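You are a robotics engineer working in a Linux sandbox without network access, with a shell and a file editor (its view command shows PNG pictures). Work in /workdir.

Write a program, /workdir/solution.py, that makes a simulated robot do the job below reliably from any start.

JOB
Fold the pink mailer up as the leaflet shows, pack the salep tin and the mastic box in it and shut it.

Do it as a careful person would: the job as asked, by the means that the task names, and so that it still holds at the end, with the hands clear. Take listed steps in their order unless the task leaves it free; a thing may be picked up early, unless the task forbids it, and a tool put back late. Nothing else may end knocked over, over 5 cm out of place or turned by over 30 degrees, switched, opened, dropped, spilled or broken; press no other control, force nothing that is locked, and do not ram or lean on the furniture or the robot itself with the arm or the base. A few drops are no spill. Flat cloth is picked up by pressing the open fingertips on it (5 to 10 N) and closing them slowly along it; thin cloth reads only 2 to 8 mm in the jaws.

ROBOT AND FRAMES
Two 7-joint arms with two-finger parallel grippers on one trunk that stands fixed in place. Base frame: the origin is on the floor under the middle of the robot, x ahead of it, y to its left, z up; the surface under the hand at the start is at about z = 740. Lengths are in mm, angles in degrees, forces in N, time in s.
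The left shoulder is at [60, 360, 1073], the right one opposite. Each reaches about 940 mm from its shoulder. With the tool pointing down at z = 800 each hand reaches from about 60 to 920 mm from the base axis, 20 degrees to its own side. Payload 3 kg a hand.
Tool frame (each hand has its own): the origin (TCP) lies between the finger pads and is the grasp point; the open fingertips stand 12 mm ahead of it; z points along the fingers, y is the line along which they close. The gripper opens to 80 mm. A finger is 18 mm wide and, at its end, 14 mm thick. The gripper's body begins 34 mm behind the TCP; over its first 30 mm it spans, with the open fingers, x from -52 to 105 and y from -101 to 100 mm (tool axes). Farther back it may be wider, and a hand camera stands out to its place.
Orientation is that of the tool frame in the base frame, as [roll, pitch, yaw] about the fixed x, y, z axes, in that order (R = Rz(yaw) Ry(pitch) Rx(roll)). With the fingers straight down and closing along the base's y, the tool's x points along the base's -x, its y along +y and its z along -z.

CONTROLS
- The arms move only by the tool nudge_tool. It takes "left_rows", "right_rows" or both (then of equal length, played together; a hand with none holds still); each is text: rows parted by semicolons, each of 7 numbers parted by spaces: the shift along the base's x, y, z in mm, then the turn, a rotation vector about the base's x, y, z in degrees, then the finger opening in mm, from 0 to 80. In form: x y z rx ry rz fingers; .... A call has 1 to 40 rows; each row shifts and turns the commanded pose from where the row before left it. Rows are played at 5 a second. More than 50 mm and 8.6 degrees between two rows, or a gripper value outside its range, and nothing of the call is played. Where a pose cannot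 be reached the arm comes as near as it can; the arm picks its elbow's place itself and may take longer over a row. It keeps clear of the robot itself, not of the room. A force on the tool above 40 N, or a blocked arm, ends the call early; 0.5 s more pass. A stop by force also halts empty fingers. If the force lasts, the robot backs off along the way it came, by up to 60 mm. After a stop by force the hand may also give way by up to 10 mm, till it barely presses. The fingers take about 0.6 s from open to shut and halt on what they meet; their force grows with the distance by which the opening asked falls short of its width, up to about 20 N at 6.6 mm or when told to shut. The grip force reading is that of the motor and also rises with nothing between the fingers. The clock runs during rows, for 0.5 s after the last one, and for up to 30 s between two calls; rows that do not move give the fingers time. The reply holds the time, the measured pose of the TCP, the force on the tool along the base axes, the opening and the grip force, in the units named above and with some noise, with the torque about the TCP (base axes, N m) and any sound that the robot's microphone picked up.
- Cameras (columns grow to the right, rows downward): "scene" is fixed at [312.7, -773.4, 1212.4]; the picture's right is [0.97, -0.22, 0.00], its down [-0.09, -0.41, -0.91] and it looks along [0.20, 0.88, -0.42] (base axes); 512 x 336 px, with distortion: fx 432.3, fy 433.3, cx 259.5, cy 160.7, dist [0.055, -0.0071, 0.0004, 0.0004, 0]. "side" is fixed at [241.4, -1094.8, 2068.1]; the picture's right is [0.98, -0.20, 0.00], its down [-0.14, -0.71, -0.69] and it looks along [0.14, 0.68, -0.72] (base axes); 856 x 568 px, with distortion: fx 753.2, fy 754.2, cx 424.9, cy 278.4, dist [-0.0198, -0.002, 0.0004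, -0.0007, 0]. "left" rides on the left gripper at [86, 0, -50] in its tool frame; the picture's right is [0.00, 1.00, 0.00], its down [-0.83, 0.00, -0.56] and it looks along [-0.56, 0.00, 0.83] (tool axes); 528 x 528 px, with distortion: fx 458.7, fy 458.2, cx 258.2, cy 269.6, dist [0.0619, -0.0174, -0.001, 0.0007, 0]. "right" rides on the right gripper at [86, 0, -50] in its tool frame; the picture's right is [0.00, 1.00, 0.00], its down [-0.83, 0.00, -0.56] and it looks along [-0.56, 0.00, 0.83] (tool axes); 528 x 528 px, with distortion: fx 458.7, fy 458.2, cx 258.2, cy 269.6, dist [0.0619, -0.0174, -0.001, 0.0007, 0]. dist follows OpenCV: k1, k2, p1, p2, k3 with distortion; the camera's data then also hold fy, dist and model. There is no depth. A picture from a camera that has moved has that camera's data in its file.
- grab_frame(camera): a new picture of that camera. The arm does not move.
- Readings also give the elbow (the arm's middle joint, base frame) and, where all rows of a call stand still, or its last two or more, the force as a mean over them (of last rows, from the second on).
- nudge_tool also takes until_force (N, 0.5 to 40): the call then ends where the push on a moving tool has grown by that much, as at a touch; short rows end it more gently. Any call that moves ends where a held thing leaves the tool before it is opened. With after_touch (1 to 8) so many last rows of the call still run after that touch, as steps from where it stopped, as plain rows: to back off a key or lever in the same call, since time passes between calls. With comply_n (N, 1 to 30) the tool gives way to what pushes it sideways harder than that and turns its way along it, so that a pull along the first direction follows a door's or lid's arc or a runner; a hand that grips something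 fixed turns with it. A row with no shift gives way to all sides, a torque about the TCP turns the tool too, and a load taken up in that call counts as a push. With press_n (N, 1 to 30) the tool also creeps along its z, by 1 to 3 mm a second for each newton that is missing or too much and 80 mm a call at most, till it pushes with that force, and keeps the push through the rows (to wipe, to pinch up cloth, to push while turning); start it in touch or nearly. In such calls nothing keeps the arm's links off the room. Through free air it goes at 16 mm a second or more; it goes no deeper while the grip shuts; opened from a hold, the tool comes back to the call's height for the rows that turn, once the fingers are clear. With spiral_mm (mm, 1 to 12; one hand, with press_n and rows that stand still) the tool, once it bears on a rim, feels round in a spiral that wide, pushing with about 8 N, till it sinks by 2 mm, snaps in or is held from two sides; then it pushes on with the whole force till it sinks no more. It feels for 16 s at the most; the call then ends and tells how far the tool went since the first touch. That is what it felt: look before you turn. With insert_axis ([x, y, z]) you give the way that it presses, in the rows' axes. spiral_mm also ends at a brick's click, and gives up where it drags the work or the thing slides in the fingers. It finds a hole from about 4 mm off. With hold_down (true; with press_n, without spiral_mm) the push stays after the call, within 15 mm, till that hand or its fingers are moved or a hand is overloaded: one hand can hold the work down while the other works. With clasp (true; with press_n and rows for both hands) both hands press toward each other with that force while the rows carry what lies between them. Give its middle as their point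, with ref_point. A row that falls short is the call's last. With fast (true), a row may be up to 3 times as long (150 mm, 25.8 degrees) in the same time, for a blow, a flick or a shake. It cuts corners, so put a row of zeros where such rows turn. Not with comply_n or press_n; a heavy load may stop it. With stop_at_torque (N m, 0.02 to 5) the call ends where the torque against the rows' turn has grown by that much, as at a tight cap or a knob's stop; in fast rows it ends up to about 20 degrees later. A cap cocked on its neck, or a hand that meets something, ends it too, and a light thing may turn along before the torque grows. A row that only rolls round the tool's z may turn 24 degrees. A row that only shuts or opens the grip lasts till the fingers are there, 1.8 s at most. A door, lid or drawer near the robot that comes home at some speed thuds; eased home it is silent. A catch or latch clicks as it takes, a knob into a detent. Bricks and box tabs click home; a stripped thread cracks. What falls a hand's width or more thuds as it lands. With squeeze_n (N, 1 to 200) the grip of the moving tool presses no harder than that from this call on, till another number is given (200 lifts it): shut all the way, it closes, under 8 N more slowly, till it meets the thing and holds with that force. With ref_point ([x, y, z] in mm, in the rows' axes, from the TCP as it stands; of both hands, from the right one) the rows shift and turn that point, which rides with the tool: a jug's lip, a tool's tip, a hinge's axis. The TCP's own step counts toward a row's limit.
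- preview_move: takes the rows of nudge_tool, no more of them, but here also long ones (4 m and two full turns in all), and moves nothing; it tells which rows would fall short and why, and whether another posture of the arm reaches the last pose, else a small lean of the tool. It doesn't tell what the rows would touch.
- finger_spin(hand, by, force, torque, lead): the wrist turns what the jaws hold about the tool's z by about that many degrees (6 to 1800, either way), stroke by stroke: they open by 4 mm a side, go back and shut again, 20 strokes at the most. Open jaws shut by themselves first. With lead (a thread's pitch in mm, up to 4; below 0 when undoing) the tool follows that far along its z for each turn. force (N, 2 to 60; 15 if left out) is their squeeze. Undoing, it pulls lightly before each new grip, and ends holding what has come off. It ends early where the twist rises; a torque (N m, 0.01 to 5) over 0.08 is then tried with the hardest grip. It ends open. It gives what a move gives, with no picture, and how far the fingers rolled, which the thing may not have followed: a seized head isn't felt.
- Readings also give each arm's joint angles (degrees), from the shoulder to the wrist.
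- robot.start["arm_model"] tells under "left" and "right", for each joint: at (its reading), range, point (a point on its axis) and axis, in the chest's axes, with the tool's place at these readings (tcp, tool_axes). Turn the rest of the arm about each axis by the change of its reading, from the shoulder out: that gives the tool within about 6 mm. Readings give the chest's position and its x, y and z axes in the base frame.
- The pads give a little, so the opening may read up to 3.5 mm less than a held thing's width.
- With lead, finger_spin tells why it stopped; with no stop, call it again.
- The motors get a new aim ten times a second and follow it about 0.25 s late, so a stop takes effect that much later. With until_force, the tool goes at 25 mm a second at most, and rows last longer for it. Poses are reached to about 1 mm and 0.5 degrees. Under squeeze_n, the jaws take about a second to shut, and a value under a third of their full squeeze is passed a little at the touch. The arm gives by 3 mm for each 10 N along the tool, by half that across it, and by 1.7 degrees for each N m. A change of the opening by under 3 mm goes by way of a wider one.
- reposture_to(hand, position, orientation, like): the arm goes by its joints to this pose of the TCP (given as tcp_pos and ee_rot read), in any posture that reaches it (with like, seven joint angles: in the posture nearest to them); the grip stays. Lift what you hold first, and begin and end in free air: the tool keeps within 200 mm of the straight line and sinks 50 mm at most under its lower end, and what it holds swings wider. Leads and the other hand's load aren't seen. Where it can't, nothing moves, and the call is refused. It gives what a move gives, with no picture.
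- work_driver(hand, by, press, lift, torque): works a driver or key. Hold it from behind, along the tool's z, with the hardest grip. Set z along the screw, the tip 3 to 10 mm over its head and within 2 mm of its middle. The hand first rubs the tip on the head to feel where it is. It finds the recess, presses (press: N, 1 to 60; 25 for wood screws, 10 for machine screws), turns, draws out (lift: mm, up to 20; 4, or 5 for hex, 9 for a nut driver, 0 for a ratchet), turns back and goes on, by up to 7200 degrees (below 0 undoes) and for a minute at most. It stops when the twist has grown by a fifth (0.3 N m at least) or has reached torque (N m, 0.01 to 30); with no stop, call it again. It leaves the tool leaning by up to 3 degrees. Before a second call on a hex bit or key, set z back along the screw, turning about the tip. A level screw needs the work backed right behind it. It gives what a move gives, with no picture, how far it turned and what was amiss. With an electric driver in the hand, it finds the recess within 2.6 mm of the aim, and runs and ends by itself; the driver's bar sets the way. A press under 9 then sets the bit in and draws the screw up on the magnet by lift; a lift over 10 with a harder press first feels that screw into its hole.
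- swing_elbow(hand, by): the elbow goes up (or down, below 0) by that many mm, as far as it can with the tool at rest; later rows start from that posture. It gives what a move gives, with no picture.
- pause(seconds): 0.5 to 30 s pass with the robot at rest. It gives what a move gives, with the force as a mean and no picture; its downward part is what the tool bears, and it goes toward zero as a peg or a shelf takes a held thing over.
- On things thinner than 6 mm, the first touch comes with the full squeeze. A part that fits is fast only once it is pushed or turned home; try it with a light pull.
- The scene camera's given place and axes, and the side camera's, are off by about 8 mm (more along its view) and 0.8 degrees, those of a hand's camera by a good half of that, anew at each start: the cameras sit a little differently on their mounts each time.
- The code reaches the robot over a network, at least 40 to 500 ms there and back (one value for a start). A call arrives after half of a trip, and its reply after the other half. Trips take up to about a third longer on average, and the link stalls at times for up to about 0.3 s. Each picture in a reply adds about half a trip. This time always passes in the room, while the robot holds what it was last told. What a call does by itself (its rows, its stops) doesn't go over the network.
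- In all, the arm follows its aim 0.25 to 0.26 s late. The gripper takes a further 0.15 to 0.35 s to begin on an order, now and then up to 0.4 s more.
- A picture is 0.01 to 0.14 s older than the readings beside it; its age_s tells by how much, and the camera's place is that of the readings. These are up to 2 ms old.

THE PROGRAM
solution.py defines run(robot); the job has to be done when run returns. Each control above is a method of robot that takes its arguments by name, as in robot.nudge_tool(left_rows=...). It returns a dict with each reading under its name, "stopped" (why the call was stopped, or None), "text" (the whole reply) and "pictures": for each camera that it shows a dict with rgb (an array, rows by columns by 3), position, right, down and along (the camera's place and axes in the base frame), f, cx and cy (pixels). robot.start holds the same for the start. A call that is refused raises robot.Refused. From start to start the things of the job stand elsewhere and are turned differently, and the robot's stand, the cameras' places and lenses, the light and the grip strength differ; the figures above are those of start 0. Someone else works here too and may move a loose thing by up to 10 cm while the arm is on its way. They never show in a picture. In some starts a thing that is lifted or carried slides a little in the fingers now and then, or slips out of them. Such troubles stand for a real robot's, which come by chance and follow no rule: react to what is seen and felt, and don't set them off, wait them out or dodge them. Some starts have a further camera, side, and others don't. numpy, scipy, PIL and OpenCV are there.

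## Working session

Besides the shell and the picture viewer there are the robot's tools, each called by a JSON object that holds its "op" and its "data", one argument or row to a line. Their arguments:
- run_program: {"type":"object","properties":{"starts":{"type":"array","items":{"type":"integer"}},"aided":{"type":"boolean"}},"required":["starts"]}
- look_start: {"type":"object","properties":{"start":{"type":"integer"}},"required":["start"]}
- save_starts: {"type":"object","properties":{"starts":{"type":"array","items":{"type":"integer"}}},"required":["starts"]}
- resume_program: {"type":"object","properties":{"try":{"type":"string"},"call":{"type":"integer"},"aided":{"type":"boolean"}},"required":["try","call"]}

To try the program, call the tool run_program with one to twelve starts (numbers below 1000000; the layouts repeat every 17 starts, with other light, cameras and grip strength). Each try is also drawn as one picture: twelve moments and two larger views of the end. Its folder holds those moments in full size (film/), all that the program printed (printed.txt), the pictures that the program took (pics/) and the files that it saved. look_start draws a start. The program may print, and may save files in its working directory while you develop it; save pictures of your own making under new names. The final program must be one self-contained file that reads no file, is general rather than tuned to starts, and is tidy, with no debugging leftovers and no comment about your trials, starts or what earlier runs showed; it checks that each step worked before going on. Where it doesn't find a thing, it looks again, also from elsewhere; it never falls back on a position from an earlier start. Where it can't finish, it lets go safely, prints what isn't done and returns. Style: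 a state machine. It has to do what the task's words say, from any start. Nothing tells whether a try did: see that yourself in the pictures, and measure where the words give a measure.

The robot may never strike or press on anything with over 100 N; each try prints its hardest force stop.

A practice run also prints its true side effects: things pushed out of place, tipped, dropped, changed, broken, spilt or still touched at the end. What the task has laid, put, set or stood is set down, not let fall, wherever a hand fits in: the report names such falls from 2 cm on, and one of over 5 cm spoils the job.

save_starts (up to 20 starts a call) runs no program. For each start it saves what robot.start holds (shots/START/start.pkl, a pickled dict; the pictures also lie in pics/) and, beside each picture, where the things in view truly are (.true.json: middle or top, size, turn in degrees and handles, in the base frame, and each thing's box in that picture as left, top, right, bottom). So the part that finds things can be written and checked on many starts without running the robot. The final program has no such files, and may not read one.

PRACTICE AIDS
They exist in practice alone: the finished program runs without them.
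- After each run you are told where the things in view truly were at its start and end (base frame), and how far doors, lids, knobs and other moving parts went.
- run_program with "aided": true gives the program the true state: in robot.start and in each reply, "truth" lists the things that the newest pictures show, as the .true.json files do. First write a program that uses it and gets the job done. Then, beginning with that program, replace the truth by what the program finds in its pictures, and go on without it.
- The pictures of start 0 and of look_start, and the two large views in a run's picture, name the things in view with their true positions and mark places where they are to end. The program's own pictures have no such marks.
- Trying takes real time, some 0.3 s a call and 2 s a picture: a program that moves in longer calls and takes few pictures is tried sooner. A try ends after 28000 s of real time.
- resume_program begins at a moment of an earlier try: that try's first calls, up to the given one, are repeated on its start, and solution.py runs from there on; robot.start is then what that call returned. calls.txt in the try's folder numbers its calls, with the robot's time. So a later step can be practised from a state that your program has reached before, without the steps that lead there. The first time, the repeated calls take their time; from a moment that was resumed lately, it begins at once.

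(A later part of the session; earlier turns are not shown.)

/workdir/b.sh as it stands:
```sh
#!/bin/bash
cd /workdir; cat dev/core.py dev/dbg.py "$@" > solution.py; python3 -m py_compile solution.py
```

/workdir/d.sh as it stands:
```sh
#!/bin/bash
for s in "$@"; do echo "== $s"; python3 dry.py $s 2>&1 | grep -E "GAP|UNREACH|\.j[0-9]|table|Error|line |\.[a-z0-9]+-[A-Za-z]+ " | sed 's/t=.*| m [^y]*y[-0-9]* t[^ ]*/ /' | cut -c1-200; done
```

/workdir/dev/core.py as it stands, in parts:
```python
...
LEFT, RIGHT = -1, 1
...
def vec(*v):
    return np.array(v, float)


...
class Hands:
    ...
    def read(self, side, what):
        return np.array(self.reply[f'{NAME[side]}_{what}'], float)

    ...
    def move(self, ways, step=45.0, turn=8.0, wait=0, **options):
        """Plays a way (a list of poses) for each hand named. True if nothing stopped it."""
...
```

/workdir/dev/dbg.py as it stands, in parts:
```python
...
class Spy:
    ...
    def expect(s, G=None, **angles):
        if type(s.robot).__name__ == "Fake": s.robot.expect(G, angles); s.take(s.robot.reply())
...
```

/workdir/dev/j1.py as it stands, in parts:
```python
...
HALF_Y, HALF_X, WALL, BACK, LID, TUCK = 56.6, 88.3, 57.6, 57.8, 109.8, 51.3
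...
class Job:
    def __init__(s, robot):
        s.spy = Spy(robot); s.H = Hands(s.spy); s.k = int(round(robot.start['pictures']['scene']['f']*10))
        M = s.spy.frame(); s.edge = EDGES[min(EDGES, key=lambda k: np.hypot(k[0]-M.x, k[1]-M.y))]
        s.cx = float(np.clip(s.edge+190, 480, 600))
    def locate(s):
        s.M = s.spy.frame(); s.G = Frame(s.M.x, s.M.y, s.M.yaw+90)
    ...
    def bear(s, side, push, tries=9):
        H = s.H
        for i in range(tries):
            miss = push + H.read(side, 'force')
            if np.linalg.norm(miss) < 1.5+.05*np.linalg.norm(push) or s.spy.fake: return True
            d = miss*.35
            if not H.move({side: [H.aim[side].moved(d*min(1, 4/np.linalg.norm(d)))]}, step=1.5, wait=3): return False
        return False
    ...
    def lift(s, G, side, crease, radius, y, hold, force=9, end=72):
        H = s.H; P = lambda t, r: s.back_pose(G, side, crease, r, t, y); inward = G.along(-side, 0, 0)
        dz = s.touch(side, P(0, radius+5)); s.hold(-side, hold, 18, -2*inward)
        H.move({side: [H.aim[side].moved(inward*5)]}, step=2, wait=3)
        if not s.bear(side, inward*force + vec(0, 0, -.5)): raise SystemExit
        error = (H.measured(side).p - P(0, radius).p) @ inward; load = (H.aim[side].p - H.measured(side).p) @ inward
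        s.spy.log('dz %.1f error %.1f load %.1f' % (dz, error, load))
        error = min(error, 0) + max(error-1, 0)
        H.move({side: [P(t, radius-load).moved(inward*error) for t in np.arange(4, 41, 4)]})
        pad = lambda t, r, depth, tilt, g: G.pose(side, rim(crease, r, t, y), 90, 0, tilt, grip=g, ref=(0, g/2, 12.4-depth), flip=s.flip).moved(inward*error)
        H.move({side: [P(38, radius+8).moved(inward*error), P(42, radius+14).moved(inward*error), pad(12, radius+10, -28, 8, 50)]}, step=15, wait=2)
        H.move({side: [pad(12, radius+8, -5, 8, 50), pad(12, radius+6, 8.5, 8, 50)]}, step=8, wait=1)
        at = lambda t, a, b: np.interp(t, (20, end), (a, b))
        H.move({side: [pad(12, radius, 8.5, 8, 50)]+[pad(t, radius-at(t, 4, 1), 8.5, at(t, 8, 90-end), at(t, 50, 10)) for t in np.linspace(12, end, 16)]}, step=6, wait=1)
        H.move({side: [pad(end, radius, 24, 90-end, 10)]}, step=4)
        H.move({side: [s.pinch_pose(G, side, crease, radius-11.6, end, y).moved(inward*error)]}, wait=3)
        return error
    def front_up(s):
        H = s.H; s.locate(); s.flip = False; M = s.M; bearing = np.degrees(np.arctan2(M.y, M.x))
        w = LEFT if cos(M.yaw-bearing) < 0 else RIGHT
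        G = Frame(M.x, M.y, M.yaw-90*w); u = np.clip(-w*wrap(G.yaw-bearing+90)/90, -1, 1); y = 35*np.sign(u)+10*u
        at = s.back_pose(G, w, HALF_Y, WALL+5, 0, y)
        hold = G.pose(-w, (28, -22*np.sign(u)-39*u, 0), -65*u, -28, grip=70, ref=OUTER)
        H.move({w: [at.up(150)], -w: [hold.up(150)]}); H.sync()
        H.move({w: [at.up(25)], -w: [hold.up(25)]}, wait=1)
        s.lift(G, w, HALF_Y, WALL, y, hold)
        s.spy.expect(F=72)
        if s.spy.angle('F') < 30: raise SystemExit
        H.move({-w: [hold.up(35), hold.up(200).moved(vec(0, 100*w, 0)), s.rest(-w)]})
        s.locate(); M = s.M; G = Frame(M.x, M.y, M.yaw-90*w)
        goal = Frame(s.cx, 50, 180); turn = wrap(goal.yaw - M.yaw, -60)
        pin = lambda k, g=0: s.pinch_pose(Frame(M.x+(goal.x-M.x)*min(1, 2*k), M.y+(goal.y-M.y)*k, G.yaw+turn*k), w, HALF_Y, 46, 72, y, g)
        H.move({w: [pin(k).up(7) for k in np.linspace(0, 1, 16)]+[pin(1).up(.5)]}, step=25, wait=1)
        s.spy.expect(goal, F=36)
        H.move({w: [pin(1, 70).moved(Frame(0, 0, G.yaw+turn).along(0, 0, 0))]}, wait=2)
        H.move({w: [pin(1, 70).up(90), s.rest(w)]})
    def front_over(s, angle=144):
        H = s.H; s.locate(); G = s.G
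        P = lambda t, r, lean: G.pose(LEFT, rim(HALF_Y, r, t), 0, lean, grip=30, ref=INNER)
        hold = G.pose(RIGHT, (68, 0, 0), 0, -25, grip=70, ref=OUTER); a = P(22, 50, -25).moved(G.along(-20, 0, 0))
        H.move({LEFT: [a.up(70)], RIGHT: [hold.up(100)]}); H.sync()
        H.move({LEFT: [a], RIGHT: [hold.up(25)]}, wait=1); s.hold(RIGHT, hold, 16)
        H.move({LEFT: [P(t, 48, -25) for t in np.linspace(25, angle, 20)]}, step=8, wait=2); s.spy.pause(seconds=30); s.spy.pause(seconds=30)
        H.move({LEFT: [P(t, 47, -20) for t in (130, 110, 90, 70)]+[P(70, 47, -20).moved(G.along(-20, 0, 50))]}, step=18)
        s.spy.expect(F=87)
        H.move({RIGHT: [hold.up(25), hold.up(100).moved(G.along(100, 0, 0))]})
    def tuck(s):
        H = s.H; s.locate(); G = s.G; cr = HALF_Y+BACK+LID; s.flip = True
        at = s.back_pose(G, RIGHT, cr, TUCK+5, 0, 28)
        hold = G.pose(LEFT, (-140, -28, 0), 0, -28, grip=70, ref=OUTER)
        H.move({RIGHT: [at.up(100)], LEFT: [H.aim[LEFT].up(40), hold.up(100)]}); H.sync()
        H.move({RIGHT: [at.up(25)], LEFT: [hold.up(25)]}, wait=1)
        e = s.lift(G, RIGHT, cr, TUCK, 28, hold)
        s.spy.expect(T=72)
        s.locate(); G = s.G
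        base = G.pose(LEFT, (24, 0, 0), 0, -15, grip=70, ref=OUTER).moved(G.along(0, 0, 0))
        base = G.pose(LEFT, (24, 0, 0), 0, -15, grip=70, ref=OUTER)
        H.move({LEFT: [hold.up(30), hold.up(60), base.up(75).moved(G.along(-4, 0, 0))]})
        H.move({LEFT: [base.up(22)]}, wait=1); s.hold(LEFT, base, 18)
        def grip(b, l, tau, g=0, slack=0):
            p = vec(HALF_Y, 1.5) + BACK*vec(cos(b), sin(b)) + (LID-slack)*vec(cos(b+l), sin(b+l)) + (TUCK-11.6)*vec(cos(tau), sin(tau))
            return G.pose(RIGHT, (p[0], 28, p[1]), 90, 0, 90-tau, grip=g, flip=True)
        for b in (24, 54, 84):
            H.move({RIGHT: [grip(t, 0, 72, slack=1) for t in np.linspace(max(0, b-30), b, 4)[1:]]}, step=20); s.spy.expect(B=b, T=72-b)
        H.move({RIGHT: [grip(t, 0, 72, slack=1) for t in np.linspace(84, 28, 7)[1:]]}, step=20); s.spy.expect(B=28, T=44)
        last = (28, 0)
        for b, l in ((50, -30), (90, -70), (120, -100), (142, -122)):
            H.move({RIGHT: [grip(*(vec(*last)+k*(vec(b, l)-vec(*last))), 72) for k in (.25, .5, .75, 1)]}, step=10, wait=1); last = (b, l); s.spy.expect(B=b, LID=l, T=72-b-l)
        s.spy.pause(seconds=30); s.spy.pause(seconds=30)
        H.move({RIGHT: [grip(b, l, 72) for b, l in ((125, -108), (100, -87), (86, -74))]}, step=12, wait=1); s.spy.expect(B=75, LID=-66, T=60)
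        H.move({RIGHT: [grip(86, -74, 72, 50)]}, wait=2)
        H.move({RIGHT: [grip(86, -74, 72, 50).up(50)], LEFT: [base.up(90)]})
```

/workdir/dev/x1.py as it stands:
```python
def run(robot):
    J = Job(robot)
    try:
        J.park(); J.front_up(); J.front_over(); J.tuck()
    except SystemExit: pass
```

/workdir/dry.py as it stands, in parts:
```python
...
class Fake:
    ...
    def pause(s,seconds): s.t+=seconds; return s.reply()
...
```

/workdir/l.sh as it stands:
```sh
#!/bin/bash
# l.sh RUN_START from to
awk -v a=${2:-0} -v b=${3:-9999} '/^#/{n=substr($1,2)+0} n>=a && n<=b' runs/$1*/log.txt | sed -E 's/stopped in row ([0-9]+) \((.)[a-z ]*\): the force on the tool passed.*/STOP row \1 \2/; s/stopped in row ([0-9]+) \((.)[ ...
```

{"op": "run_program", "data": {
  "starts": [15,12,14],
  "aided": true
}}

```text
start 15: the program ran to its end; ended at 300 s after 90 calls; force stops 2, the hardest at 48 N; side effects: none; picture: runs/035_start15/film.png
truly, at the start (base frame, mm): pink mailer middle [599.0, 77.0, 741.0], turned 180.0 degrees; salep tin middle [537.0, 322.0, 748.0], turned 17.0 degrees; pink mailer inside top [599.0, 73.0, 743.0], turned 180.0 degrees; mastic box middle [590.0, -238.0, 748.0], turned 162.0 degrees; pink mailer tuck flap middle [598.0, -173.0, 741.0], turned to -0.0 degrees (shut 90.0, open 0.0); pink mailer lid middle [598.0, -93.0, 741.0], turned to -0.0 degrees (shut 90.0, open 0.0); pink mailer right lid wing middle [500.0, -93.0, 741.0], turned to 0.0 degrees (shut 90.0, open 0.0); pink mailer back wall middle [599.0, -9.0, 741.0], turned to -0.0 degrees (shut 90.0, open 0.0); pink mailer left lid wing middle [697.0, -94.0, 741.0], turned to 0.0 degrees (shut 90.0, open 0.0); pink mailer right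 front ear middle [489.0, 161.0, 741.0], turned to -0.0 degrees (shut 90.0, open 0.0); pink mailer right back ear middle [489.0, -7.0, 741.0], turned to 0.0 degrees (shut 90.0, open 0.0); pink mailer front wall middle [599.0, 162.0, 741.0], turned to 0.0 degrees (shut 90.0, open 0.0); pink mailer left back ear middle [709.0, -8.0, 741.0], turned to 0.0 degrees (shut 90.0, open 0.0); pink mailer right outer wall middle [482.0, 77.0, 741.0], turned to -0.0 degrees (shut 90.0, open 0.0); pink mailer right wall top middle [449.0, 77.0, 741.0], turned to 0.0 degrees (shut 90.0, open 0.0); pink mailer right inner wall middle [417.0, 77.0, 741.0], turned to 0.0 degrees (shut 90.0, open 0.0)
truly, at the end (base frame, mm): pink mailer middle [543.0, 72.0, 742.0], turned -179.0 degrees; salep tin middle [542.0, 350.0, 748.0], turned 0.0 degrees; pink mailer inside top [543.0, 68.0, 743.0], turned -179.0 degrees; mastic box middle [543.0, -350.0, 748.0], turned 179.0 degrees; pink mailer tuck flap middle [546.0, -143.0, 841.0], turned to 10.1 degrees (shut 90.0, open 0.0); pink mailer front wall middle [542.0, 132.0, 770.0], turned to 84.2 degrees (shut 90.0, open 0.0); pink mailer back wall middle [544.0, -13.0, 747.0], turned to 10.5 degrees (shut 90.0, open 0.0); pink mailer lid middle [545.0, -84.0, 787.0], turned to 28.7 degrees (shut 90.0, open 0.0); pink mailer left lid wing middle [643.0, -83.0, 787.0], turned to 0.2 degrees (shut 90.0, open 0.0); pink mailer left front ear middle [652.0, 133.0, 769.0], turned to -0.8 degrees (shut 90.0, open 0.0); pink mailer right front ear middle [432.0, 130.0, 769.0], turned to -0.8 degrees (shut 90.0, open 0.0); pink mailer left outer wall middle [660.0, 74.0, 742.0], turned to 0.1 degrees (shut 90.0, open 0.0); pink mailer right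 outer wall middle [425.0, 71.0, 742.0], turned to 0.0 degrees (shut 90.0, open 0.0); pink mailer left back ear middle [654.0, -10.0, 747.0], turned to 1.2 degrees (shut 90.0, open 0.0); pink mailer right back ear middle [434.0, -13.0, 747.0], turned to 0.8 degrees (shut 90.0, open 0.0); pink mailer right lid wing middle [447.0, -86.0, 788.0], turned to 0.3 degrees (shut 90.0, open 0.0)
truly, parts that move: pink mailer tuck flap turns from 90 (shut) to 0 (open) degrees: -0 at the start, -16.2 to 71.4 on the way, 10.1 at the end; pink mailer lid turns from 90 (shut) to 0 (open) degrees: -0 at the start, -0 to 69.9 on the way, 28.7 at the end; pink mailer right lid wing turns from 90 (shut) to 0 (open) degrees: 0 at the start, 0 to 0.4 on the way, 0.3 at the end; pink mailer back wall turns from 90 (shut) to 0 (open) degrees: -0 at the start, -0.1 to 74.7 on the way, 10.5 at the end; pink mailer left lid wing turns from 90 (shut) to 0 (open) degrees: 0 at the start, 0 to 0.2 on the way, 0.2 at the end; pink mailer right front ear turns from 90 (shut) to 0 (open) degrees: -0 at the start, -10.2 to -0 on the way, -0.8 at the end; pink mailer right back ear turns from 90 (shut) to 0 (open) degrees: 0 at the start, 0 to 0.8 on the way, 0.8 at the end; pink mailer front wall turns from 90 (shut) to 0 (open) degrees: 0 at the start, 0 to 141.3 on the way, 84.2 at the end

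start 12: the program ran to its end; ended at 45 s after 25 calls; force stops 0; side effects: parcel is still touched; parcel front is still touched; parcel back is still touched; picture: runs/035_start12/film.png
truly, at the start (base frame, mm): pink mailer middle [462.0, -149.0, 741.0], turned -94.0 degrees; salep tin middle [428.0, 313.0, 748.0], turned -166.0 degrees; pink mailer inside top [466.0, -149.0, 743.0], turned -94.0 degrees; mastic box middle [364.0, -468.0, 748.0], turned -57.0 degrees; pink mailer right wall top middle [452.0, -298.0, 741.0], turned to 0.0 degrees (shut 90.0, open 0.0); pink mailer right inner wall middle [450.0, -330.0, 741.0], turned to 0.0 degrees (shut 90.0, open 0.0); pink mailer right outer wall middle [454.0, -266.0, 741.0], turned to -0.0 degrees (shut 90.0, open 0.0); pink mailer right front ear middle [371.0, -253.0, 741.0], turned to -0.0 degrees (shut 90.0, open 0.0); pink mailer right back ear middle [539.0, -264.0, 741.0], turned to 0.0 degrees (shut 90.0, open 0.0); pink mailer front wall middle [377.0, -143.0, 741.0], turned to 0.0 degrees (shut 90.0, open 0.0); pink mailer back wall middle [548.0, -154.0, 741.0], turned to -0.0 degrees (shut 90.0, open 0.0); pink mailer right lid wing middle [626.0, -258.0, 741.0], turned to 0.0 degrees (shut 90.0, open 0.0); pink mailer lid middle [631.0, -160.0, 741.0], turned to -0.0 degrees (shut 90.0, open 0.0); pink mailer left lid wing middle [639.0, -62.0, 741.0], turned to 0.0 degrees (shut 90.0, open 0.0); pink mailer left front ear middle [386.0, -33.0, 741.0], turned to -0.0 degrees (shut 90.0, open 0.0); pink mailer left back ear middle [554.0, -45.0, 741.0], turned to 0.0 degrees (shut 90.0, open 0.0)
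truly, at the end (base frame, mm): pink mailer middle [467.0, -149.0, 741.0], turned -92.0 degrees; salep tin middle [479.0, 350.0, 748.0], turned -180.0 degrees; pink mailer inside top [471.0, -149.0, 743.0], turned -92.0 degrees; mastic box middle [364.0, -468.0, 748.0], turned -57.0 degrees; pink mailer front wall middle [382.0, -147.0, 741.0], turned to 0.0 degrees (shut 90.0, open 0.0); pink mailer left outer wall middle [470.0, -32.0, 741.0], turned to 0.0 degrees (shut 90.0, open 0.0); pink mailer right front ear middle [380.0, -257.0, 742.0], turned to 0.0 degrees (shut 90.0, open 0.0); pink mailer back wall middle [553.0, -151.0, 741.0], turned to 0.0 degrees (shut 90.0, open 0.0); pink mailer left back ear middle [554.0, -42.0, 741.0], turned to 0.0 degrees (shut 90.0, open 0.0); pink mailer left wall top middle [471.0, 1.0, 742.0], turned to -0.0 degrees (shut 90.0, open 0.0); pink mailer left front ear middle [386.0, -37.0, 741.0], turned to 0.0 degrees (shut 90.0, open 0.0); pink mailer left inner wall middle [472.0, 33.0, 742.0], turned to -0.0 degrees (shut 90.0, open 0.0); pink mailer right outer wall middle [464.0, -267.0, 742.0], turned to 0.0 degrees (shut 90.0, open 0.0); pink mailer left lid wing middle [640.0, -55.0, 742.0], turned to 0.0 degrees (shut 90.0, open 0.0); pink mailer lid middle [636.0, -154.0, 742.0], turned to -0.0 degrees (shut 90.0, open 0.0); pink mailer right wall top middle [463.0, -299.0, 742.0], turned to -0.0 degrees (shut 90.0, open 0.0)
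truly, parts that move: pink mailer right wall top turns from 90 (shut) to 0 (open) degrees: 0 at the start, 0 to 0 on the way, -0 at the end; pink mailer right inner wall turns from 90 (shut) to 0 (open) degrees: 0 at the start, 0 to 0 on the way, 0 at the end; pink mailer right outer wall turns from 90 (shut) to 0 (open) degrees: -0 at the start, -0 to -0 on the way, 0 at the end; pink mailer right front ear turns from 90 (shut) to 0 (open) degrees: -0 at the start, -0 to -0 on the way, 0 at the end; pink mailer right back ear turns from 90 (shut) to 0 (open) degrees: 0 at the start, 0 to 0 on the way, 0 at the end; pink mailer front wall turns from 90 (shut) to 0 (open) degrees: 0 at the start, 0 to 0.6 on the way, 0 at the end; pink mailer back wall turns from 90 (shut) to 0 (open) degrees: -0 at the start, -0 to -0 on the way, 0 at the end; pink mailer right lid wing turns from 90 (shut) to 0 (open) degrees: 0 at the start, 0 to 0 on the way, 0 at the end

start 14: the program ran to its end; ended at 293 s after 84 calls; force stops 4, the hardest at 40 N; side effects: none; picture: runs/035_start14/film.png
truly, at the start (base frame, mm): pink mailer middle [600.0, -2.0, 741.0], turned 30.0 degrees; salep tin middle [677.0, 289.0, 748.0], turned 65.0 degrees; pink mailer inside top [598.0, 1.0, 743.0], turned 30.0 degrees; mastic box middle [685.0, -333.0, 748.0], turned 76.0 degrees; pink mailer tuck flap middle [474.0, 213.0, 741.0], turned to -0.0 degrees (shut 90.0, open 0.0); pink mailer right lid wing middle [599.0, 194.0, 741.0], turned to 0.0 degrees (shut 90.0, open 0.0); pink mailer lid middle [515.0, 144.0, 741.0], turned to -0.0 degrees (shut 90.0, open 0.0); pink mailer left front ear middle [547.0, -130.0, 741.0], turned to -0.0 degrees (shut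 90.0, open 0.0); pink mailer right back ear middle [652.0, 125.0, 741.0], turned to 0.0 degrees (shut 90.0, open 0.0); pink mailer left lid wing middle [429.0, 96.0, 741.0], turned to 0.0 degrees (shut 90.0, open 0.0); pink mailer back wall middle [557.0, 72.0, 741.0], turned to -0.0 degrees (shut 90.0, open 0.0); pink mailer front wall middle [642.0, -76.0, 741.0], turned to 0.0 degrees (shut 90.0, open 0.0); pink mailer left outer wall middle [498.0, -61.0, 741.0], turned to -0.0 degrees (shut 90.0, open 0.0); pink mailer left wall top middle [470.0, -78.0, 741.0], turned to -0.0 degrees (shut 90.0, open 0.0); pink mailer left inner wall middle [442.0, -94.0, 741.0], turned to -0.0 degrees (shut 90.0, open 0.0); pink mailer left back ear middle [462.0, 15.0, 741.0], turned to 0.0 degrees (shut 90.0, open 0.0)
truly, at the end (base frame, mm): pink mailer middle [606.0, 69.0, 742.0], turned 179.0 degrees; salep tin middle [600.0, 351.0, 748.0], turned 0.0 degrees; pink mailer inside top [606.0, 65.0, 743.0], turned 179.0 degrees; mastic box middle [607.0, -338.0, 748.0], turned 84.0 degrees; pink mailer tuck flap middle [602.0, -150.0, 845.0], turned to 11.6 degrees (shut 90.0, open 0.0); pink mailer back wall middle [605.0, -12.0, 756.0], turned to 30.6 degrees (shut 90.0, open 0.0); pink mailer front wall middle [607.0, 129.0, 770.0], turned to 83.5 degrees (shut 90.0, open 0.0); pink mailer lid middle [603.0, -84.0, 799.0], turned to 0.7 degrees (shut 90.0, open 0.0); pink mailer left lid wing middle [702.0, -86.0, 800.0], turned to 0.1 degrees (shut 90.0, open 0.0); pink mailer right back ear middle [495.0, -9.0, 756.0], turned to 0.2 degrees (shut 90.0, open 0.0); pink mailer right front ear middle [497.0, 131.0, 769.0], turned to -0.7 degrees (shut 90.0, open 0.0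); pink mailer left back ear middle [714.0, -13.0, 756.0], turned to 0.1 degrees (shut 90.0, open 0.0); pink mailer right outer wall middle [488.0, 71.0, 742.0], turned to 0.0 degrees (shut 90.0, open 0.0); pink mailer left front ear middle [716.0, 128.0, 769.0], turned to -0.7 degrees (shut 90.0, open 0.0); pink mailer left outer wall middle [723.0, 68.0, 742.0], turned to 0.0 degrees (shut 90.0, open 0.0); pink mailer right lid wing middle [505.0, -83.0, 800.0], turned to 0.3 degrees (shut 90.0, open 0.0)
truly, parts that move: pink mailer tuck flap turns from 90 (shut) to 0 (open) degrees: -0 at the start, -13.7 to 71.2 on the way, 11.6 at the end; pink mailer right lid wing turns from 90 (shut) to 0 (open) degrees: 0 at the start, 0 to 0.3 on the way, 0.3 at the end; pink mailer lid turns from 90 (shut) to 0 (open) degrees: -0 at the start, -0 to 14.1 on the way, 0.7 at the end; pink mailer left front ear turns from 90 (shut) to 0 (open) degrees: -0 at the start, -7.8 to -0 on the way, -0.7 at the end; pink mailer right back ear turns from 90 (shut) to 0 (open) degrees: 0 at the start, 0 to 0.2 on the way, 0.2 at the end; pink mailer left lid wing turns from 90 (shut) to 0 (open) degrees: 0 at the start, 0 to 0.1 on the way, 0.1 at the end; pink mailer back wall turns from 90 (shut) to 0 (open) degrees: -0 at the start, -0.1 to 77.6 on the way, 30.6 at the end; pink mailer front wall turns from 90 (shut) to 0 (open) degrees: 0 at the start, 0 to 140.2 on the way, 83.5 at the end
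```

```bash
cd /workdir; for s in 15 12 14; do echo == $s; ./l.sh 035_start$s 12 199 | grep -v -E "hold|touch|park|bear" | cut -c1-150; done
```

```text
== 15
13 front_up L[36.2 -132.4 162.6] f[0.6 0.2 0.2] g0.1 R[-25.1 27.3 165.0] f[-0.5 0.4 0.8] g70 | m 599 77 y180 
14 front_up L[34.7 -133.5 37.2] f[0.5 -0.9 0.4] g0.1 R[-24.7 26.0 40.9] f[0.3 0.1 0.9] g70 | m 599 77 y180 
21 lift L[36.1 -128.2 12.5] f[-0.2 -0.9 0.7] g0 | m 599 77 y180 
dz -0.0 error 1.7 load 4.1
27 lift L[36.7 -116.5 47.0] f[1.4 -7.0 0.1] g0 | F=36 | m 599 76 y-180 
28 lift L[36.6 -104.6 57.5] f[-0.3 -0.7 0.9] g49 | F=12 | m 599 76 y-180 
29 lift L[36.4 -95.5 20.6] f[-0.7 1.0 -0.3] g49 | F=12 | m 599 76 y-180 
30 lift L[35.6 -74.7 59.3] f[0.9 -1.9 -2.6] g10 | F=68 | m 599 75 y-180 
31 lift L[34.9 -70.1 46.8] f[-0.0 -3.4 -0.1] g11 | F=69 | m 599 75 y-180 
32 lift L[35.5 -72.3 45.7] f[-1.3 1.6 0.2] g2 | F=70 | m 599 75 y-180 
33 front_up R[120.6 403.7 200.8] f[0.9 -0.6 -0.1] g70 | F=70 | m 599 75 y-180 
34 front_up L[35.5 -72.5 46.0] f[0.7 -0.1 1.3] g2 | F=70 | m 543 49 y-180 
35 front_up L[35.4 -85.1 44.9] f[0.9 -0.1 -0.4] g70 | F=39 | m 543 36 y-179 
36 front_up L[60.7 -295.6 199.4] f[-0.4 1.1 0.0] g70 | F=39 | m 543 36 y-179 
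37 front_over L[0.8 -137.2 97.4] f[-0.1 -0.3 0.0] g30.4 R[0.6 63.6 115.1] f[0.9 0.4 0.5] g70 | F=39 | m 543 36 y-179 
38 front_over L[-0.3 -137.3 24.8] f[-0.5 -1.1 0.8] g30.4 R[0.4 65.5 40.6] f[1.1 0.5 0.1] g70 | F=39 | m 543 36 y-179 
43 front_over L[-0.6 -39.1 40.0] f[1.1 -12.2 3.1] g30 | F=140 B=3 lfe=-6 rfe=-6 | m 544 34 745 y-180 t3 
44 front_over | F=141 B=4 lfe=-10 rfe=-10 | m 544 33 745 y-180 t3 
45 front_over | F=141 B=3 lfe=-10 rfe=-10 | m 544 33 745 y-179 t3 
46 front_over L[0.2 -109.1 102.6] f[-0.9 0.0 0.0] g30 | F=84 | m 544 34 y-179 
47 front_over R[-0.4 163.5 116.3] f[0.4 -0.1 -0.3] g70 | F=84 | m 543 34 y-179 
48 tuck L[27.0 141.4 113.7] f[-0.5 0.6 0.8] g70.4 R[-29.8 294.0 112.7] f[-0.3 -0.3 0.0] g0 | F=84 | m 543 34 y-179 
49 tuck L[28.0 142.4 40.1] f[-1.5 0.7 0.1] g70.4 R[-27.3 295.2 37.6] f[0.4 0.5 1.0] g0 | F=84 | m 543 34 y-179 
58 lift R[-27.2 289.8 12.7] f[-0.4 -0.2 0.2] g0 | F=84 | m 543 34 y-179 
dz -0.1 error 1.3 load 3.9
64 lift R[-26.6 279.0 43.8] f[-0.4 7.8 0.9] g0 | F=84 T=36 | m 542 35 y-179 
65 lift R[-25.9 266.4 56.7] f[-0.9 -0.4 0.0] g50 | F=84 T=13 | m 542 35 y-179 
66 lift R[-26.1 257.8 19.4] f[0.8 -0.5 0.5] g50 | F=84 T=13 | m 542 35 y-179 
67 lift R[-26.7 238.9 53.8] f[-0.8 2.3 -2.8] g10 | F=84 T=70 | m 542 35 y-179 
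68 lift R[-26.9 236.7 46.0] f[4.8 6.9 8.9] g10 | F=84 T=69 | m 542 35 y-179 
69 lift R[-27.1 238.2 44.8] f[3.5 3.3 8.3] g2 | F=84 T=71 | m 542 35 y-179 
70 tuck L[1.7 -20.3 89.4] f[0.0 0.3 -0.6] g70 | F=84 T=71 | m 543 37 y-179 
71 tuck L[1.8 -16.8 36.8] f[-0.3 0.2 0.8] g70 | F=84 T=71 | m 543 37 y-179 
78 tuck R[-27.3 224.4 108.3] f[0.2 4.6 -0.1] g2 | F=84 B=14 LID=12 T=46 | m 543 37 y-179 
79 tuck R[-27.5 170.8 177.5] f[0.0 6.4 4.6] g2 | F=84 B=43 LID=14 T=16 | m 543 37 y-179 
80 tuck R[-27.3 88.3 210.5] f[2.3 2.6 8.0] g2 | F=84 B=75 LID=14 T=-16 | m 543 37 y-179 
81 tuck R[-27.9 219.6 120.9] f[0.6 4.6 3.7] g2 | F=84 B=24 LID=5 T=43 | m 543 37 y-179 
82 tuck R[-26.7 215.8 125.5] f[0.8 12.3 7.4] g2 | F=84 B=25 LID=5 T=43 | m 543 37 y-179 
83 tuck R[-26.7 179.6 142.0] f[-1.9 7.4 11.0] g2 | F=84 LID=62 T=11 | m 543 39 y-178 
84 tuck R[-26.9 163.7 149.7] f[-0.7 1.8 1.1] g2 | F=84 B=1 LID=70 T=2 | m 544 41 y-178 STOP row 4 r
85 tuck R[-26.7 162.3 150.8] f[-1.0 1.8 2.3] g2 | F=84 B=2 LID=70 lbe=1 | m 546 47 y-178 STOP row 4 r
86 tuck | F=84 B=10 LID=51 T=11 lbe=1 | m 547 65 y-179 
87 tuck | F=84 B=14 LID=42 T=15 lbe=1 | m 547 72 y-179 
88 tuck R[-27.8 217.0 117.9] f[-0.7 -1.4 0.2] g2 | F=84 B=10 LID=26 T=35 lbe=1 | m 542 73 y-179 
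89 tuck R[-27.3 217.0 117.9] f[-0.1 0.3 -0.1] g50 | F=84 B=10 LID=29 T=10 lbe=1 | m 543 72 y-179 
90 tuck L[0.1 16.0 112.5] f[-0.4 0.1 0.7] g70.4 R[-28.2 216.6 168.2] f[-0.3 0.5 -0.1] g50 | F=84 B=10 LID=29 T=10 lbe=1 | m 543 72 y-179 
== 12
16 lift R[43.4 -130.1 13.1] f[0.4 0.1 -1.3] g0 | m 463 -149 y-94 
== 14
13 front_up L[31.9 25.7 165.1] f[0.6 1.1 0.4] g69.5 R[-38.2 -134.2 160.9] f[0.0 0.4 0.6] g0 | m 600 -2 y30 
14 front_up L[34.7 25.5 40.2] f[-0.8 -0.6 0.8] g69.5 R[-39.1 -134.8 37.6] f[0.0 -0.4 -0.1] g0 | m 600 -2 y30 
21 lift R[-38.9 -127.5 13.3] f[0.8 0.6 -0.2] g0 | m 600 -3 y30 
dz -0.1 error 0.8 load 5.1
25 lift R[-38.6 -116.5 46.7] f[-3.6 -7.1 1.1] g0 | F=36 | m 599 -2 y30 
26 lift R[-36.9 -104.4 58.5] f[-0.5 -0.2 0.1] g50 | F=12 | m 599 -2 y30 
27 lift R[-37.2 -95.7 20.6] f[-0.3 1.1 -0.1] g50 | F=12 | m 599 -2 y30 
28 lift R[-36.7 -72.4 59.3] f[0.4 -2.8 -2.0] g9 | F=71 | m 599 -2 y29 
29 lift R[-36.4 -71.5 51.5] f[-3.8 -7.7 11.5] g9 | F=70 | m 599 -2 y29 
30 lift R[-36.3 -73.0 50.5] f[-2.4 -3.1 11.3] g2 | F=71 | m 599 -2 y29 
31 front_up L[61.9 345.3 202.6] f[0.7 0.2 0.9] g69 | F=71 | m 599 -1 y30 
32 front_up R[-36.7 -73.8 50.9] f[-0.8 0.4 10.6] g2 | F=70 | m 601 47 y-180 
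33 front_up R[-36.6 -88.5 45.9] f[0.0 -0.6 1.4] g69 | F=39 | m 600 33 y179 
34 front_up R[113.0 364.5 201.9] f[-0.4 -0.6 -0.4] g69 | F=39 | m 600 33 y179 
35 front_over L[-0.9 -136.6 95.7] f[1.3 0.1 -0.6] g29.4 R[-0.7 65.1 116.8] f[-0.6 0.9 0.7] g69 | F=39 | m 600 33 y179 
36 front_over L[0.8 -136.7 25.9] f[0.3 0.6 0.2] g29.4 R[2.0 64.1 39.7] f[-1.1 -0.2 -0.2] g69 | F=39 | m 600 33 y179 
42 front_over L[1.6 -37.6 40.6] f[-0.2 -9.3 2.2] g29 | F=139 B=2 lfe=-5 rfe=-5 | m 602 31 744 y179 t2 
43 front_over | F=140 B=2 lfe=-8 rfe=-8 | m 602 31 744 y179 t2 
44 front_over | F=140 B=2 lfe=-8 rfe=-8 | m 602 30 744 y179 t2 
45 front_over L[2.8 -109.7 104.1] f[-0.1 0.4 0.4] g29 | F=84 | m 602 31 y179 
46 front_over R[1.3 160.0 114.0] f[-0.3 0.7 0.1] g69 | F=84 | m 601 30 y179 
47 tuck L[27.1 141.1 115.4] f[0.3 0.8 -0.1] g69.5 R[-27.5 293.0 111.4] f[0.9 0.0 0.4] g0 | F=84 | m 601 30 y179 
48 tuck L[29.3 142.5 41.0] f[-0.3 -0.0 -0.8] g69.5 R[-29.2 295.5 35.6] f[0.4 0.1 0.5] g0 | F=84 | m 601 30 y179 
55 lift R[-27.0 289.0 12.9] f[-0.9 0.8 -0.8] g0 | F=84 | m 602 30 y179 
dz -0.2 error 1.1 load 4.1
59 lift R[-26.6 278.3 43.9] f[-1.7 7.4 0.7] g0 | F=84 T=37 | m 601 30 y179 
60 lift R[-25.2 265.3 56.6] f[-0.3 -0.5 0.5] g49 | F=84 T=13 | m 601 30 y179 
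61 lift R[-26.4 256.2 19.2] f[0.9 1.0 0.7] g49 | F=84 T=13 | m 601 30 y179 
62 lift R[-26.3 239.2 55.1] f[-0.1 1.8 -0.9] g10 | F=84 T=70 | m 600 31 y180 
63 lift R[-25.7 235.4 41.5] f[1.0 3.9 0.1] g11 | F=84 T=69 | m 600 31 y180 
64 lift R[-24.8 237.4 40.4] f[-0.0 1.0 1.3] g2 | F=84 T=71 | m 600 31 y180 
65 tuck L[3.3 -19.2 88.8] f[-0.1 0.8 -0.5] g69 | F=84 T=71 | m 602 32 y179 
66 tuck L[2.5 -17.4 36.7] f[-0.7 -0.3 0.3] g69 | F=84 T=71 | m 602 32 y179 
72 tuck R[-23.9 222.7 106.4] f[0.5 1.7 -1.6] g2 | F=84 B=15 LID=12 T=45 | m 603 32 y180 
73 tuck R[-24.3 168.2 175.3] f[0.5 2.1 -0.6] g2 | F=84 B=48 LID=9 T=16 | m 603 32 y179 
74 tuck R[-24.4 88.6 207.0] f[2.2 1.3 2.2] g2 | F=83 B=78 LID=8 T=-14 | m 603 32 y179 
75 tuck R[-24.2 217.6 119.5] f[-0.1 1.9 3.0] g2 | F=83 B=26 LID=4 T=42 | m 603 32 y180 
76 tuck R[-24.3 213.8 124.9] f[0.9 8.4 6.5] g2 | F=83 B=28 LID=4 T=41 | m 603 32 y180 
77 tuck R[-23.2 207.9 134.0] f[-0.2 1.6 1.2] g2 | F=83 B=31 LID=4 T=37 | m 604 35 y180 STOP row 5 l
78 tuck R[-23.5 211.5 128.5] f[-1.2 3.3 3.4] g2 | F=106 B=29 LID=4 T=40 | m 603 100 y180 
79 tuck R[-24.4 216.9 115.2] f[-0.6 11.3 4.4] g2 | F=118 B=20 LID=14 T=42 | m 604 118 744 y-180 t2 
80 tuck | F=119 B=20 LID=14 T=42 | m 604 118 744 y-180 t3 
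81 tuck | F=119 B=20 LID=14 T=42 | m 604 119 744 y180 t3 
82 tuck R[-23.4 218.1 119.7] f[-0.5 -2.1 0.0] g2 | F=84 B=27 LID=2 T=42 | m 606 70 y179 
83 tuck R[-25.2 217.4 119.6] f[0.5 -1.0 0.7] g50 | F=84 B=30 T=12 | m 606 69 y179 
84 tuck L[3.5 19.5 114.9] f[-0.4 -0.1 -0.8] g69.5 R[-25.7 217.5 169.1] f[-0.2 -1.0 0.0] g50 | F=84 B=31 T=12 | m 606 69 y179 
```

```bash
cd /workdir; ./l.sh 035_start12 9 30 | cut -c1-150; ./l.sh 035_start15 15 26 | cut -c1-150
```

```text
9 touch R[43.0 -133.1 16.0] f[0.4 -0.6 0.0] g0 | m 462 -149 y-94 
10 touch R[43.2 -134.4 12.7] f[0.2 0.0 0.2] g0 | m 462 -149 y-94 touch 5
11 hold L[-53.4 25.1 18.0] f[-0.6 -1.2 2.9] g70 | m 463 -149 y-94 
12 bear L[-53.5 25.0 17.9] f[0.1 -1.6 9.0] g70 | m 463 -149 y-94 
13 bear L[-53.5 25.0 17.7] f[-1.4 -1.4 16.7] g70 | m 463 -149 y-94 
14 bear L[-53.5 24.9 17.8] f[0.8 4.0 15.2] g70 | m 463 -149 y-94 
15 bear L[-53.5 25.0 17.7] f[0.2 -0.1 18.9] g70 | m 463 -149 y-94 
16 lift R[43.4 -130.1 13.1] f[0.4 0.1 -1.3] g0 | m 463 -149 y-94 
17 bear R[42.7 -127.7 13.0] f[-1.0 -3.4 2.4] g0 | m 463 -149 y-94 
18 bear R[42.5 -127.0 12.8] f[0.8 -5.9 1.9] g0 | m 463 -149 y-94 
19 bear R[42.6 -126.7 12.8] f[1.7 -6.9 2.0] g0 | m 463 -149 y-94 
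20 bear R[42.3 -126.6 12.8] f[1.1 -6.8 2.8] g0 | m 463 -149 y-93 
21 bear R[42.8 -127.4 13.7] f[0.9 -6.2 -0.8] g0 | m 465 -149 y-93 
22 bear R[42.2 -126.6 12.8] f[2.1 -7.3 0.5] g0 | m 465 -149 y-93 
23 bear R[42.5 -127.0 13.2] f[-0.5 -5.3 0.2] g0 | m 466 -149 y-92 
24 bear R[42.5 -127.0 13.4] f[3.0 -7.9 0.5] g0 | m 467 -149 y-92 
25 bear R[42.6 -126.7 12.9] f[0.2 -7.5 0.7] g0 | m 467 -149 y-92 
15 touch L[35.2 -133.5 16.1] f[-0.5 -0.2 -0.3] g0 | m 599 77 y180 
16 touch L[35.5 -133.3 12.6] f[0.1 0.6 1.7] g0 | m 599 77 y180 touch 5
17 hold R[-24.7 25.6 18.1] f[-0.7 -0.5 1.0] g70 | m 599 77 y180 
18 bear R[-24.7 25.6 17.8] f[3.2 1.5 7.7] g70 | m 599 77 y180 
19 bear R[-24.7 25.6 17.7] f[3.5 3.3 13.6] g70 | m 599 77 y180 
20 bear R[-24.7 25.6 17.7] f[0.7 2.4 16.8] g70 | m 599 77 y180 
21 lift L[36.1 -128.2 12.5] f[-0.2 -0.9 0.7] g0 | m 599 77 y180 
22 bear L[35.7 -127.4 12.8] f[-1.2 -4.4 0.5] g0 | m 599 77 y180 
23 bear L[35.7 -127.2 12.8] f[0.2 -6.3 1.2] g0 | m 599 77 y180 
24 bear L[35.7 -127.1 12.8] f[1.4 -6.4 0.6] g0 | m 599 77 y180 
25 bear L[35.9 -126.6 12.9] f[1.6 -9.5 1.5] g0 | m 599 77 y180 
26 bear L[36.2 -127.3 12.9] f[-0.2 -8.2 -0.1] g0 | m 599 76 y-180 
dz -0.0 error 1.7 load 4.1
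```

```bash
cd /workdir; python3 - <<'EOF'
s = open('dev/j1.py').read()
s = s.replace("; s.k = int(round(robot.start['pictures']['scene']['f']*10))", "")
s = s.replace("        s.cx = float(np.clip(s.edge+190, 480, 600))\n", "        s.cx = float(np.clip(s.edge+190, 480, 600)) if robot.start['clock'] < 1 else M.x\n")
s = s.replace("        if not s.bear(side, inward*force + vec(0, 0, -.5)): raise SystemExit\n", "        s.bear(side, inward*force + vec(0, 0, -.5), 6)\n        if -H.read(side, 'force') @ inward < 5 and not s.spy.fake: raise SystemExit\n")
s = s.replace("pad(end, radius, 24, 90-end, 10)", "pad(end, radius, 16, 90-end, 10)").replace("radius-11.6, end", "radius-3.6, end").replace("w, HALF_Y, 46, 72", "w, HALF_Y, 54, 72").replace("(TUCK-11.6)", "(TUCK-3.6)")
s = s.replace("s.spy.pause(seconds=30); s.spy.pause(seconds=30)", "s.spy.pause(seconds=30)").replace("angle=144", "angle=148")
a = s.index("        for b in (24, 54, 84)"); b = s.index("        s.spy.pause(seconds=30)\n        H.move({RIGHT: [grip(b, l")
s = s[:a] + '''        for a, b in ((0, 45), (45, 92), (92, 50), (50, 12)):
            H.move({RIGHT: [grip(t, 0, 72) for t in np.linspace(a, b, 6)[1:]]}, step=20, wait=1); s.spy.expect(B=b, T=72-b)
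        last = (16, -6)
        for b, l in ((30, -25), (50, -48), (90, -80), (120, -103), (143, -122)):
            if not H.move({RIGHT: [grip(*(vec(*last)+k*(vec(b, l)-vec(*last))), 72) for k in (.25, .5, .75, 1)]}, step=10, wait=1): raise SystemExit
            last = (b, l); s.spy.expect(B=b, LID=l, T=72-b-l)
''' + s[b:]
open('dev/j1.py','w').write(s)
EOF
cat > dev/x4.py <<'EOF'
def run(robot):
    J = Job(robot)
    try: J.tuck()
    except SystemExit: pass
EOF
./b.sh dev/j1.py dev/x1.py; ./d.sh 14 | tail -8;  ./b.sh dev/j1.py dev/x4.py
```

```text
#26 front_up:276   r.j7=-206@0
#36 tuck:294   GAP -24 l.hub/r.hub@6
#40 hold:232   l.cam-table 10@6
#45 lift:257   GAP 16 l.block/r.slab@15
#46 lift:258   GAP 16 l.block/r.slab@1
#47 lift:259   GAP 16 r.slab/l.block@0
#48 tuck:301   GAP 16 l.block/r.slab@0
#54 tuck:307   r.slab-T -21@9
```

{"op": "resume_program", "data": {
  "try": "035_start14",
  "call": 46,
  "aided": true
}}

```text
start 14: the program ran to its end; ended at 201 s after 21 calls; force stops 2, the hardest at 40 N; side effects: none; picture: runs/036_start14/film.png
truly, at the start (base frame, mm): pink mailer middle [600.0, -2.0, 741.0], turned 30.0 degrees; salep tin middle [677.0, 289.0, 748.0], turned 65.0 degrees; pink mailer inside top [598.0, 1.0, 743.0], turned 30.0 degrees; mastic box middle [685.0, -333.0, 748.0], turned 76.0 degrees; pink mailer tuck flap middle [474.0, 213.0, 741.0], turned to -0.0 degrees (shut 90.0, open 0.0); pink mailer right lid wing middle [599.0, 194.0, 741.0], turned to 0.0 degrees (shut 90.0, open 0.0); pink mailer lid middle [515.0, 144.0, 741.0], turned to -0.0 degrees (shut 90.0, open 0.0); pink mailer left front ear middle [547.0, -130.0, 741.0], turned to -0.0 degrees (shut 90.0, open 0.0); pink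 mailer right back ear middle [652.0, 125.0, 741.0], turned to 0.0 degrees (shut 90.0, open 0.0); pink mailer left lid wing middle [429.0, 96.0, 741.0], turned to 0.0 degrees (shut 90.0, open 0.0); pink mailer back wall middle [557.0, 72.0, 741.0], turned to -0.0 degrees (shut 90.0, open 0.0); pink mailer front wall middle [642.0, -76.0, 741.0], turned to 0.0 degrees (shut 90.0, open 0.0); pink mailer left outer wall middle [498.0, -61.0, 741.0], turned to -0.0 degrees (shut 90.0, open 0.0); pink mailer left wall top middle [470.0, -78.0, 741.0], turned to -0.0 degrees (shut 90.0, open 0.0); pink mailer left inner wall middle [442.0, -94.0, 741.0], turned to -0.0 degrees (shut 90.0, open 0.0); pink mailer left back ear middle [462.0, 15.0, 741.0], turned to 0.0 degrees (shut 90.0, open 0.0)
truly, at the end (base frame, mm): pink mailer middle [600.0, -3.0, 742.0], turned 30.0 degrees; salep tin middle [600.0, 351.0, 748.0], turned 0.0 degrees; pink mailer inside top [598.0, 1.0, 743.0], turned 30.0 degrees; mastic box middle [604.0, -341.0, 748.0], turned 83.0 degrees; pink mailer right lid wing middle [599.0, 194.0, 742.0], turned to 0.0 degrees (shut 90.0, open 0.0); pink mailer lid middle [515.0, 144.0, 742.0], turned to -0.0 degrees (shut 90.0, open 0.0); pink mailer right back ear middle [653.0, 125.0, 742.0], turned to 0.0 degrees (shut 90.0, open 0.0); pink mailer back wall middle [557.0, 71.0, 742.0], turned to 0.0 degrees (shut 90.0, open 0.0); pink mailer tuck flap middle [475.0, 213.0, 741.0], turned to -0.0 degrees (shut 90.0, open 0.0); pink mailer right outer wall middle [701.0, 56.0, 742.0], turned to 0.0 degrees (shut 90.0, open 0.0); pink mailer left back ear middle [463.0, 15.0, 742.0], turned to 0.0 degrees (shut 90.0, open 0.0); pink mailer left lid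 wing middle [429.0, 95.0, 742.0], turned to -0.0 degrees (shut 90.0, open 0.0); pink mailer left outer wall middle [498.0, -62.0, 742.0], turned to 0.0 degrees (shut 90.0, open 0.0); pink mailer right wall top middle [729.0, 72.0, 742.0], turned to -0.0 degrees (shut 90.0, open 0.0); pink mailer left wall top middle [470.0, -78.0, 742.0], turned to -0.0 degrees (shut 90.0, open 0.0); pink mailer right inner wall middle [757.0, 88.0, 742.0], turned to -0.0 degrees (shut 90.0, open 0.0)
truly, parts that move: pink mailer tuck flap turns from 90 (shut) to 0 (open) degrees: -0 at the start, -0 to -0 on the way, -0 at the end; pink mailer right lid wing turns from 90 (shut) to 0 (open) degrees: 0 at the start, 0 to 0 on the way, 0 at the end; pink mailer lid turns from 90 (shut) to 0 (open) degrees: -0 at the start, -0 to -0 on the way, -0 at the end; pink mailer left front ear turns from 90 (shut) to 0 (open) degrees: -0 at the start, -0 to -0 on the way, -0 at the end; pink mailer right back ear turns from 90 (shut) to 0 (open) degrees: 0 at the start, 0 to 0 on the way, 0 at the end; pink mailer left lid wing turns from 90 (shut) to 0 (open) degrees: 0 at the start, 0 to 0 on the way, -0 at the end; pink mailer back wall turns from 90 (shut) to 0 (open) degrees: -0 at the start, -0 to -0 on the way, 0 at the end; pink mailer front wall turns from 90 (shut) to 0 (open) degrees: 0 at the start, 0 to 0 on the way, 0 at the end
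```

```bash
cd /workdir; ./l.sh 036_start14 0 199 | grep -v -E "hold|touch|park|bear" | cut -c1-150
```

```text
1 tuck L[59.2 135.5 133.5] f[-0.2 20.4 -2.5] g69.5 R[-50.9 72.8 169.0] f[1.3 -19.9 2.7] g0 | m 600 -3 y30 right hand out of reach, approached as far a
2 tuck L[57.9 137.9 131.4] f[-1.0 26.0 -3.1] g69.5 R[-49.8 73.2 167.5] f[1.1 -26.8 3.5] g0 | m 600 -3 y30 left hand out of reach, approached as far as
15 lift R[-48.7 68.7 154.6] f[-0.0 -0.2 0.6] g0 | m 600 -3 y30 
```

```bash
cd /workdir; ls runs/036_start14; head -c 1500 runs/036_start14/calls.txt; echo; echo; sed -n '15,28p' runs/035_start14/calls.txt | cut -c1-200; wc -l runs/035_start14/calls.txt
```

```text
calls.txt
film
film.png
log.txt
printed.txt
q.txt
solution.py
1 4.2 s nudge_tool
2 5.5 s nudge_tool
3 7.3 s nudge_tool
4 10.9 s nudge_tool
5 12.6 s nudge_tool
6 13.9 s nudge_tool
7 16.4 s nudge_tool
8 17.6 s nudge_tool
9 19.8 s nudge_tool
10 23.5 s nudge_tool
11 24.4 s nudge_tool
12 26.1 s nudge_tool
13 32.1 s nudge_tool
14 33.6 s nudge_tool
15 35.0 s nudge_tool
16 37.2 s nudge_tool
17 39.5 s nudge_tool
18 41.2 s nudge_tool
19 42.8 s nudge_tool
20 44.2 s nudge_tool
21 46.0 s nudge_tool
22 47.8 s nudge_tool
23 49.4 s nudge_tool
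24 50.8 s nudge_tool
25 53.5 s nudge_tool
26 55.2 s nudge_tool
27 57.0 s nudge_tool
28 61.2 s nudge_tool
29 62.6 s nudge_tool
30 64.0 s nudge_tool
31 67.6 s nudge_tool
32 75.3 s nudge_tool
33 77.0 s nudge_tool
34 81.8 s nudge_tool
35 84.0 s nudge_tool
36 85.2 s nudge_tool
37 87.4 s nudge_tool
38 89.1 s nudge_tool
39 90.5 s nudge_tool
40 91.9 s nudge_tool
41 93.3 s nudge_tool
42 98.7 s nudge_tool
43 129.2 s pause
44 159.8 s pause
45 161.8 s nudge_tool
46 163.2 s nudge_tool
47 166.8 s nudge_tool
48 167.7 s nudge_tool
49 169.1 s nudge_tool
50 170.5 s nudge_tool
51 172.7 s nudge_tool
52 174.5 s nudge_tool
53 176.3 s nudge_tool
54 178.1 s nudge_tool
55 179.9 s nudge_tool
56 181.7 s nudge_tool
57 183.5 s nudge_tool
58 185.3 s nudge_tool
59 187.2 s nudge_tool
60 189.0 s nudge_tool
61 190.8 s nudge_tool
62 192.6 s nudge_tool
63 194.4 s nudge_tool
64 196.0 s nudge_tool
65 197.8 s nudge_tool
66 199.6 s nudge_tool
67 201.4 s nudge_tool


15 35.4 s nudge_tool
16 37.4 s nudge_tool
17 39.6 s nudge_tool
18 41.4 s nudge_tool
19 43.0 s nudge_tool
20 44.4 s nudge_tool
21 46.2 s nudge_tool
22 48.0 s nudge_tool
23 49.6 s nudge_tool
24 51.0 s nudge_tool
25 53.6 s nudge_tool
26 55.5 s nudge_tool
27 57.3 s nudge_tool
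28 61.5 s nudge_tool
84 runs/035_start14/calls.txt
```

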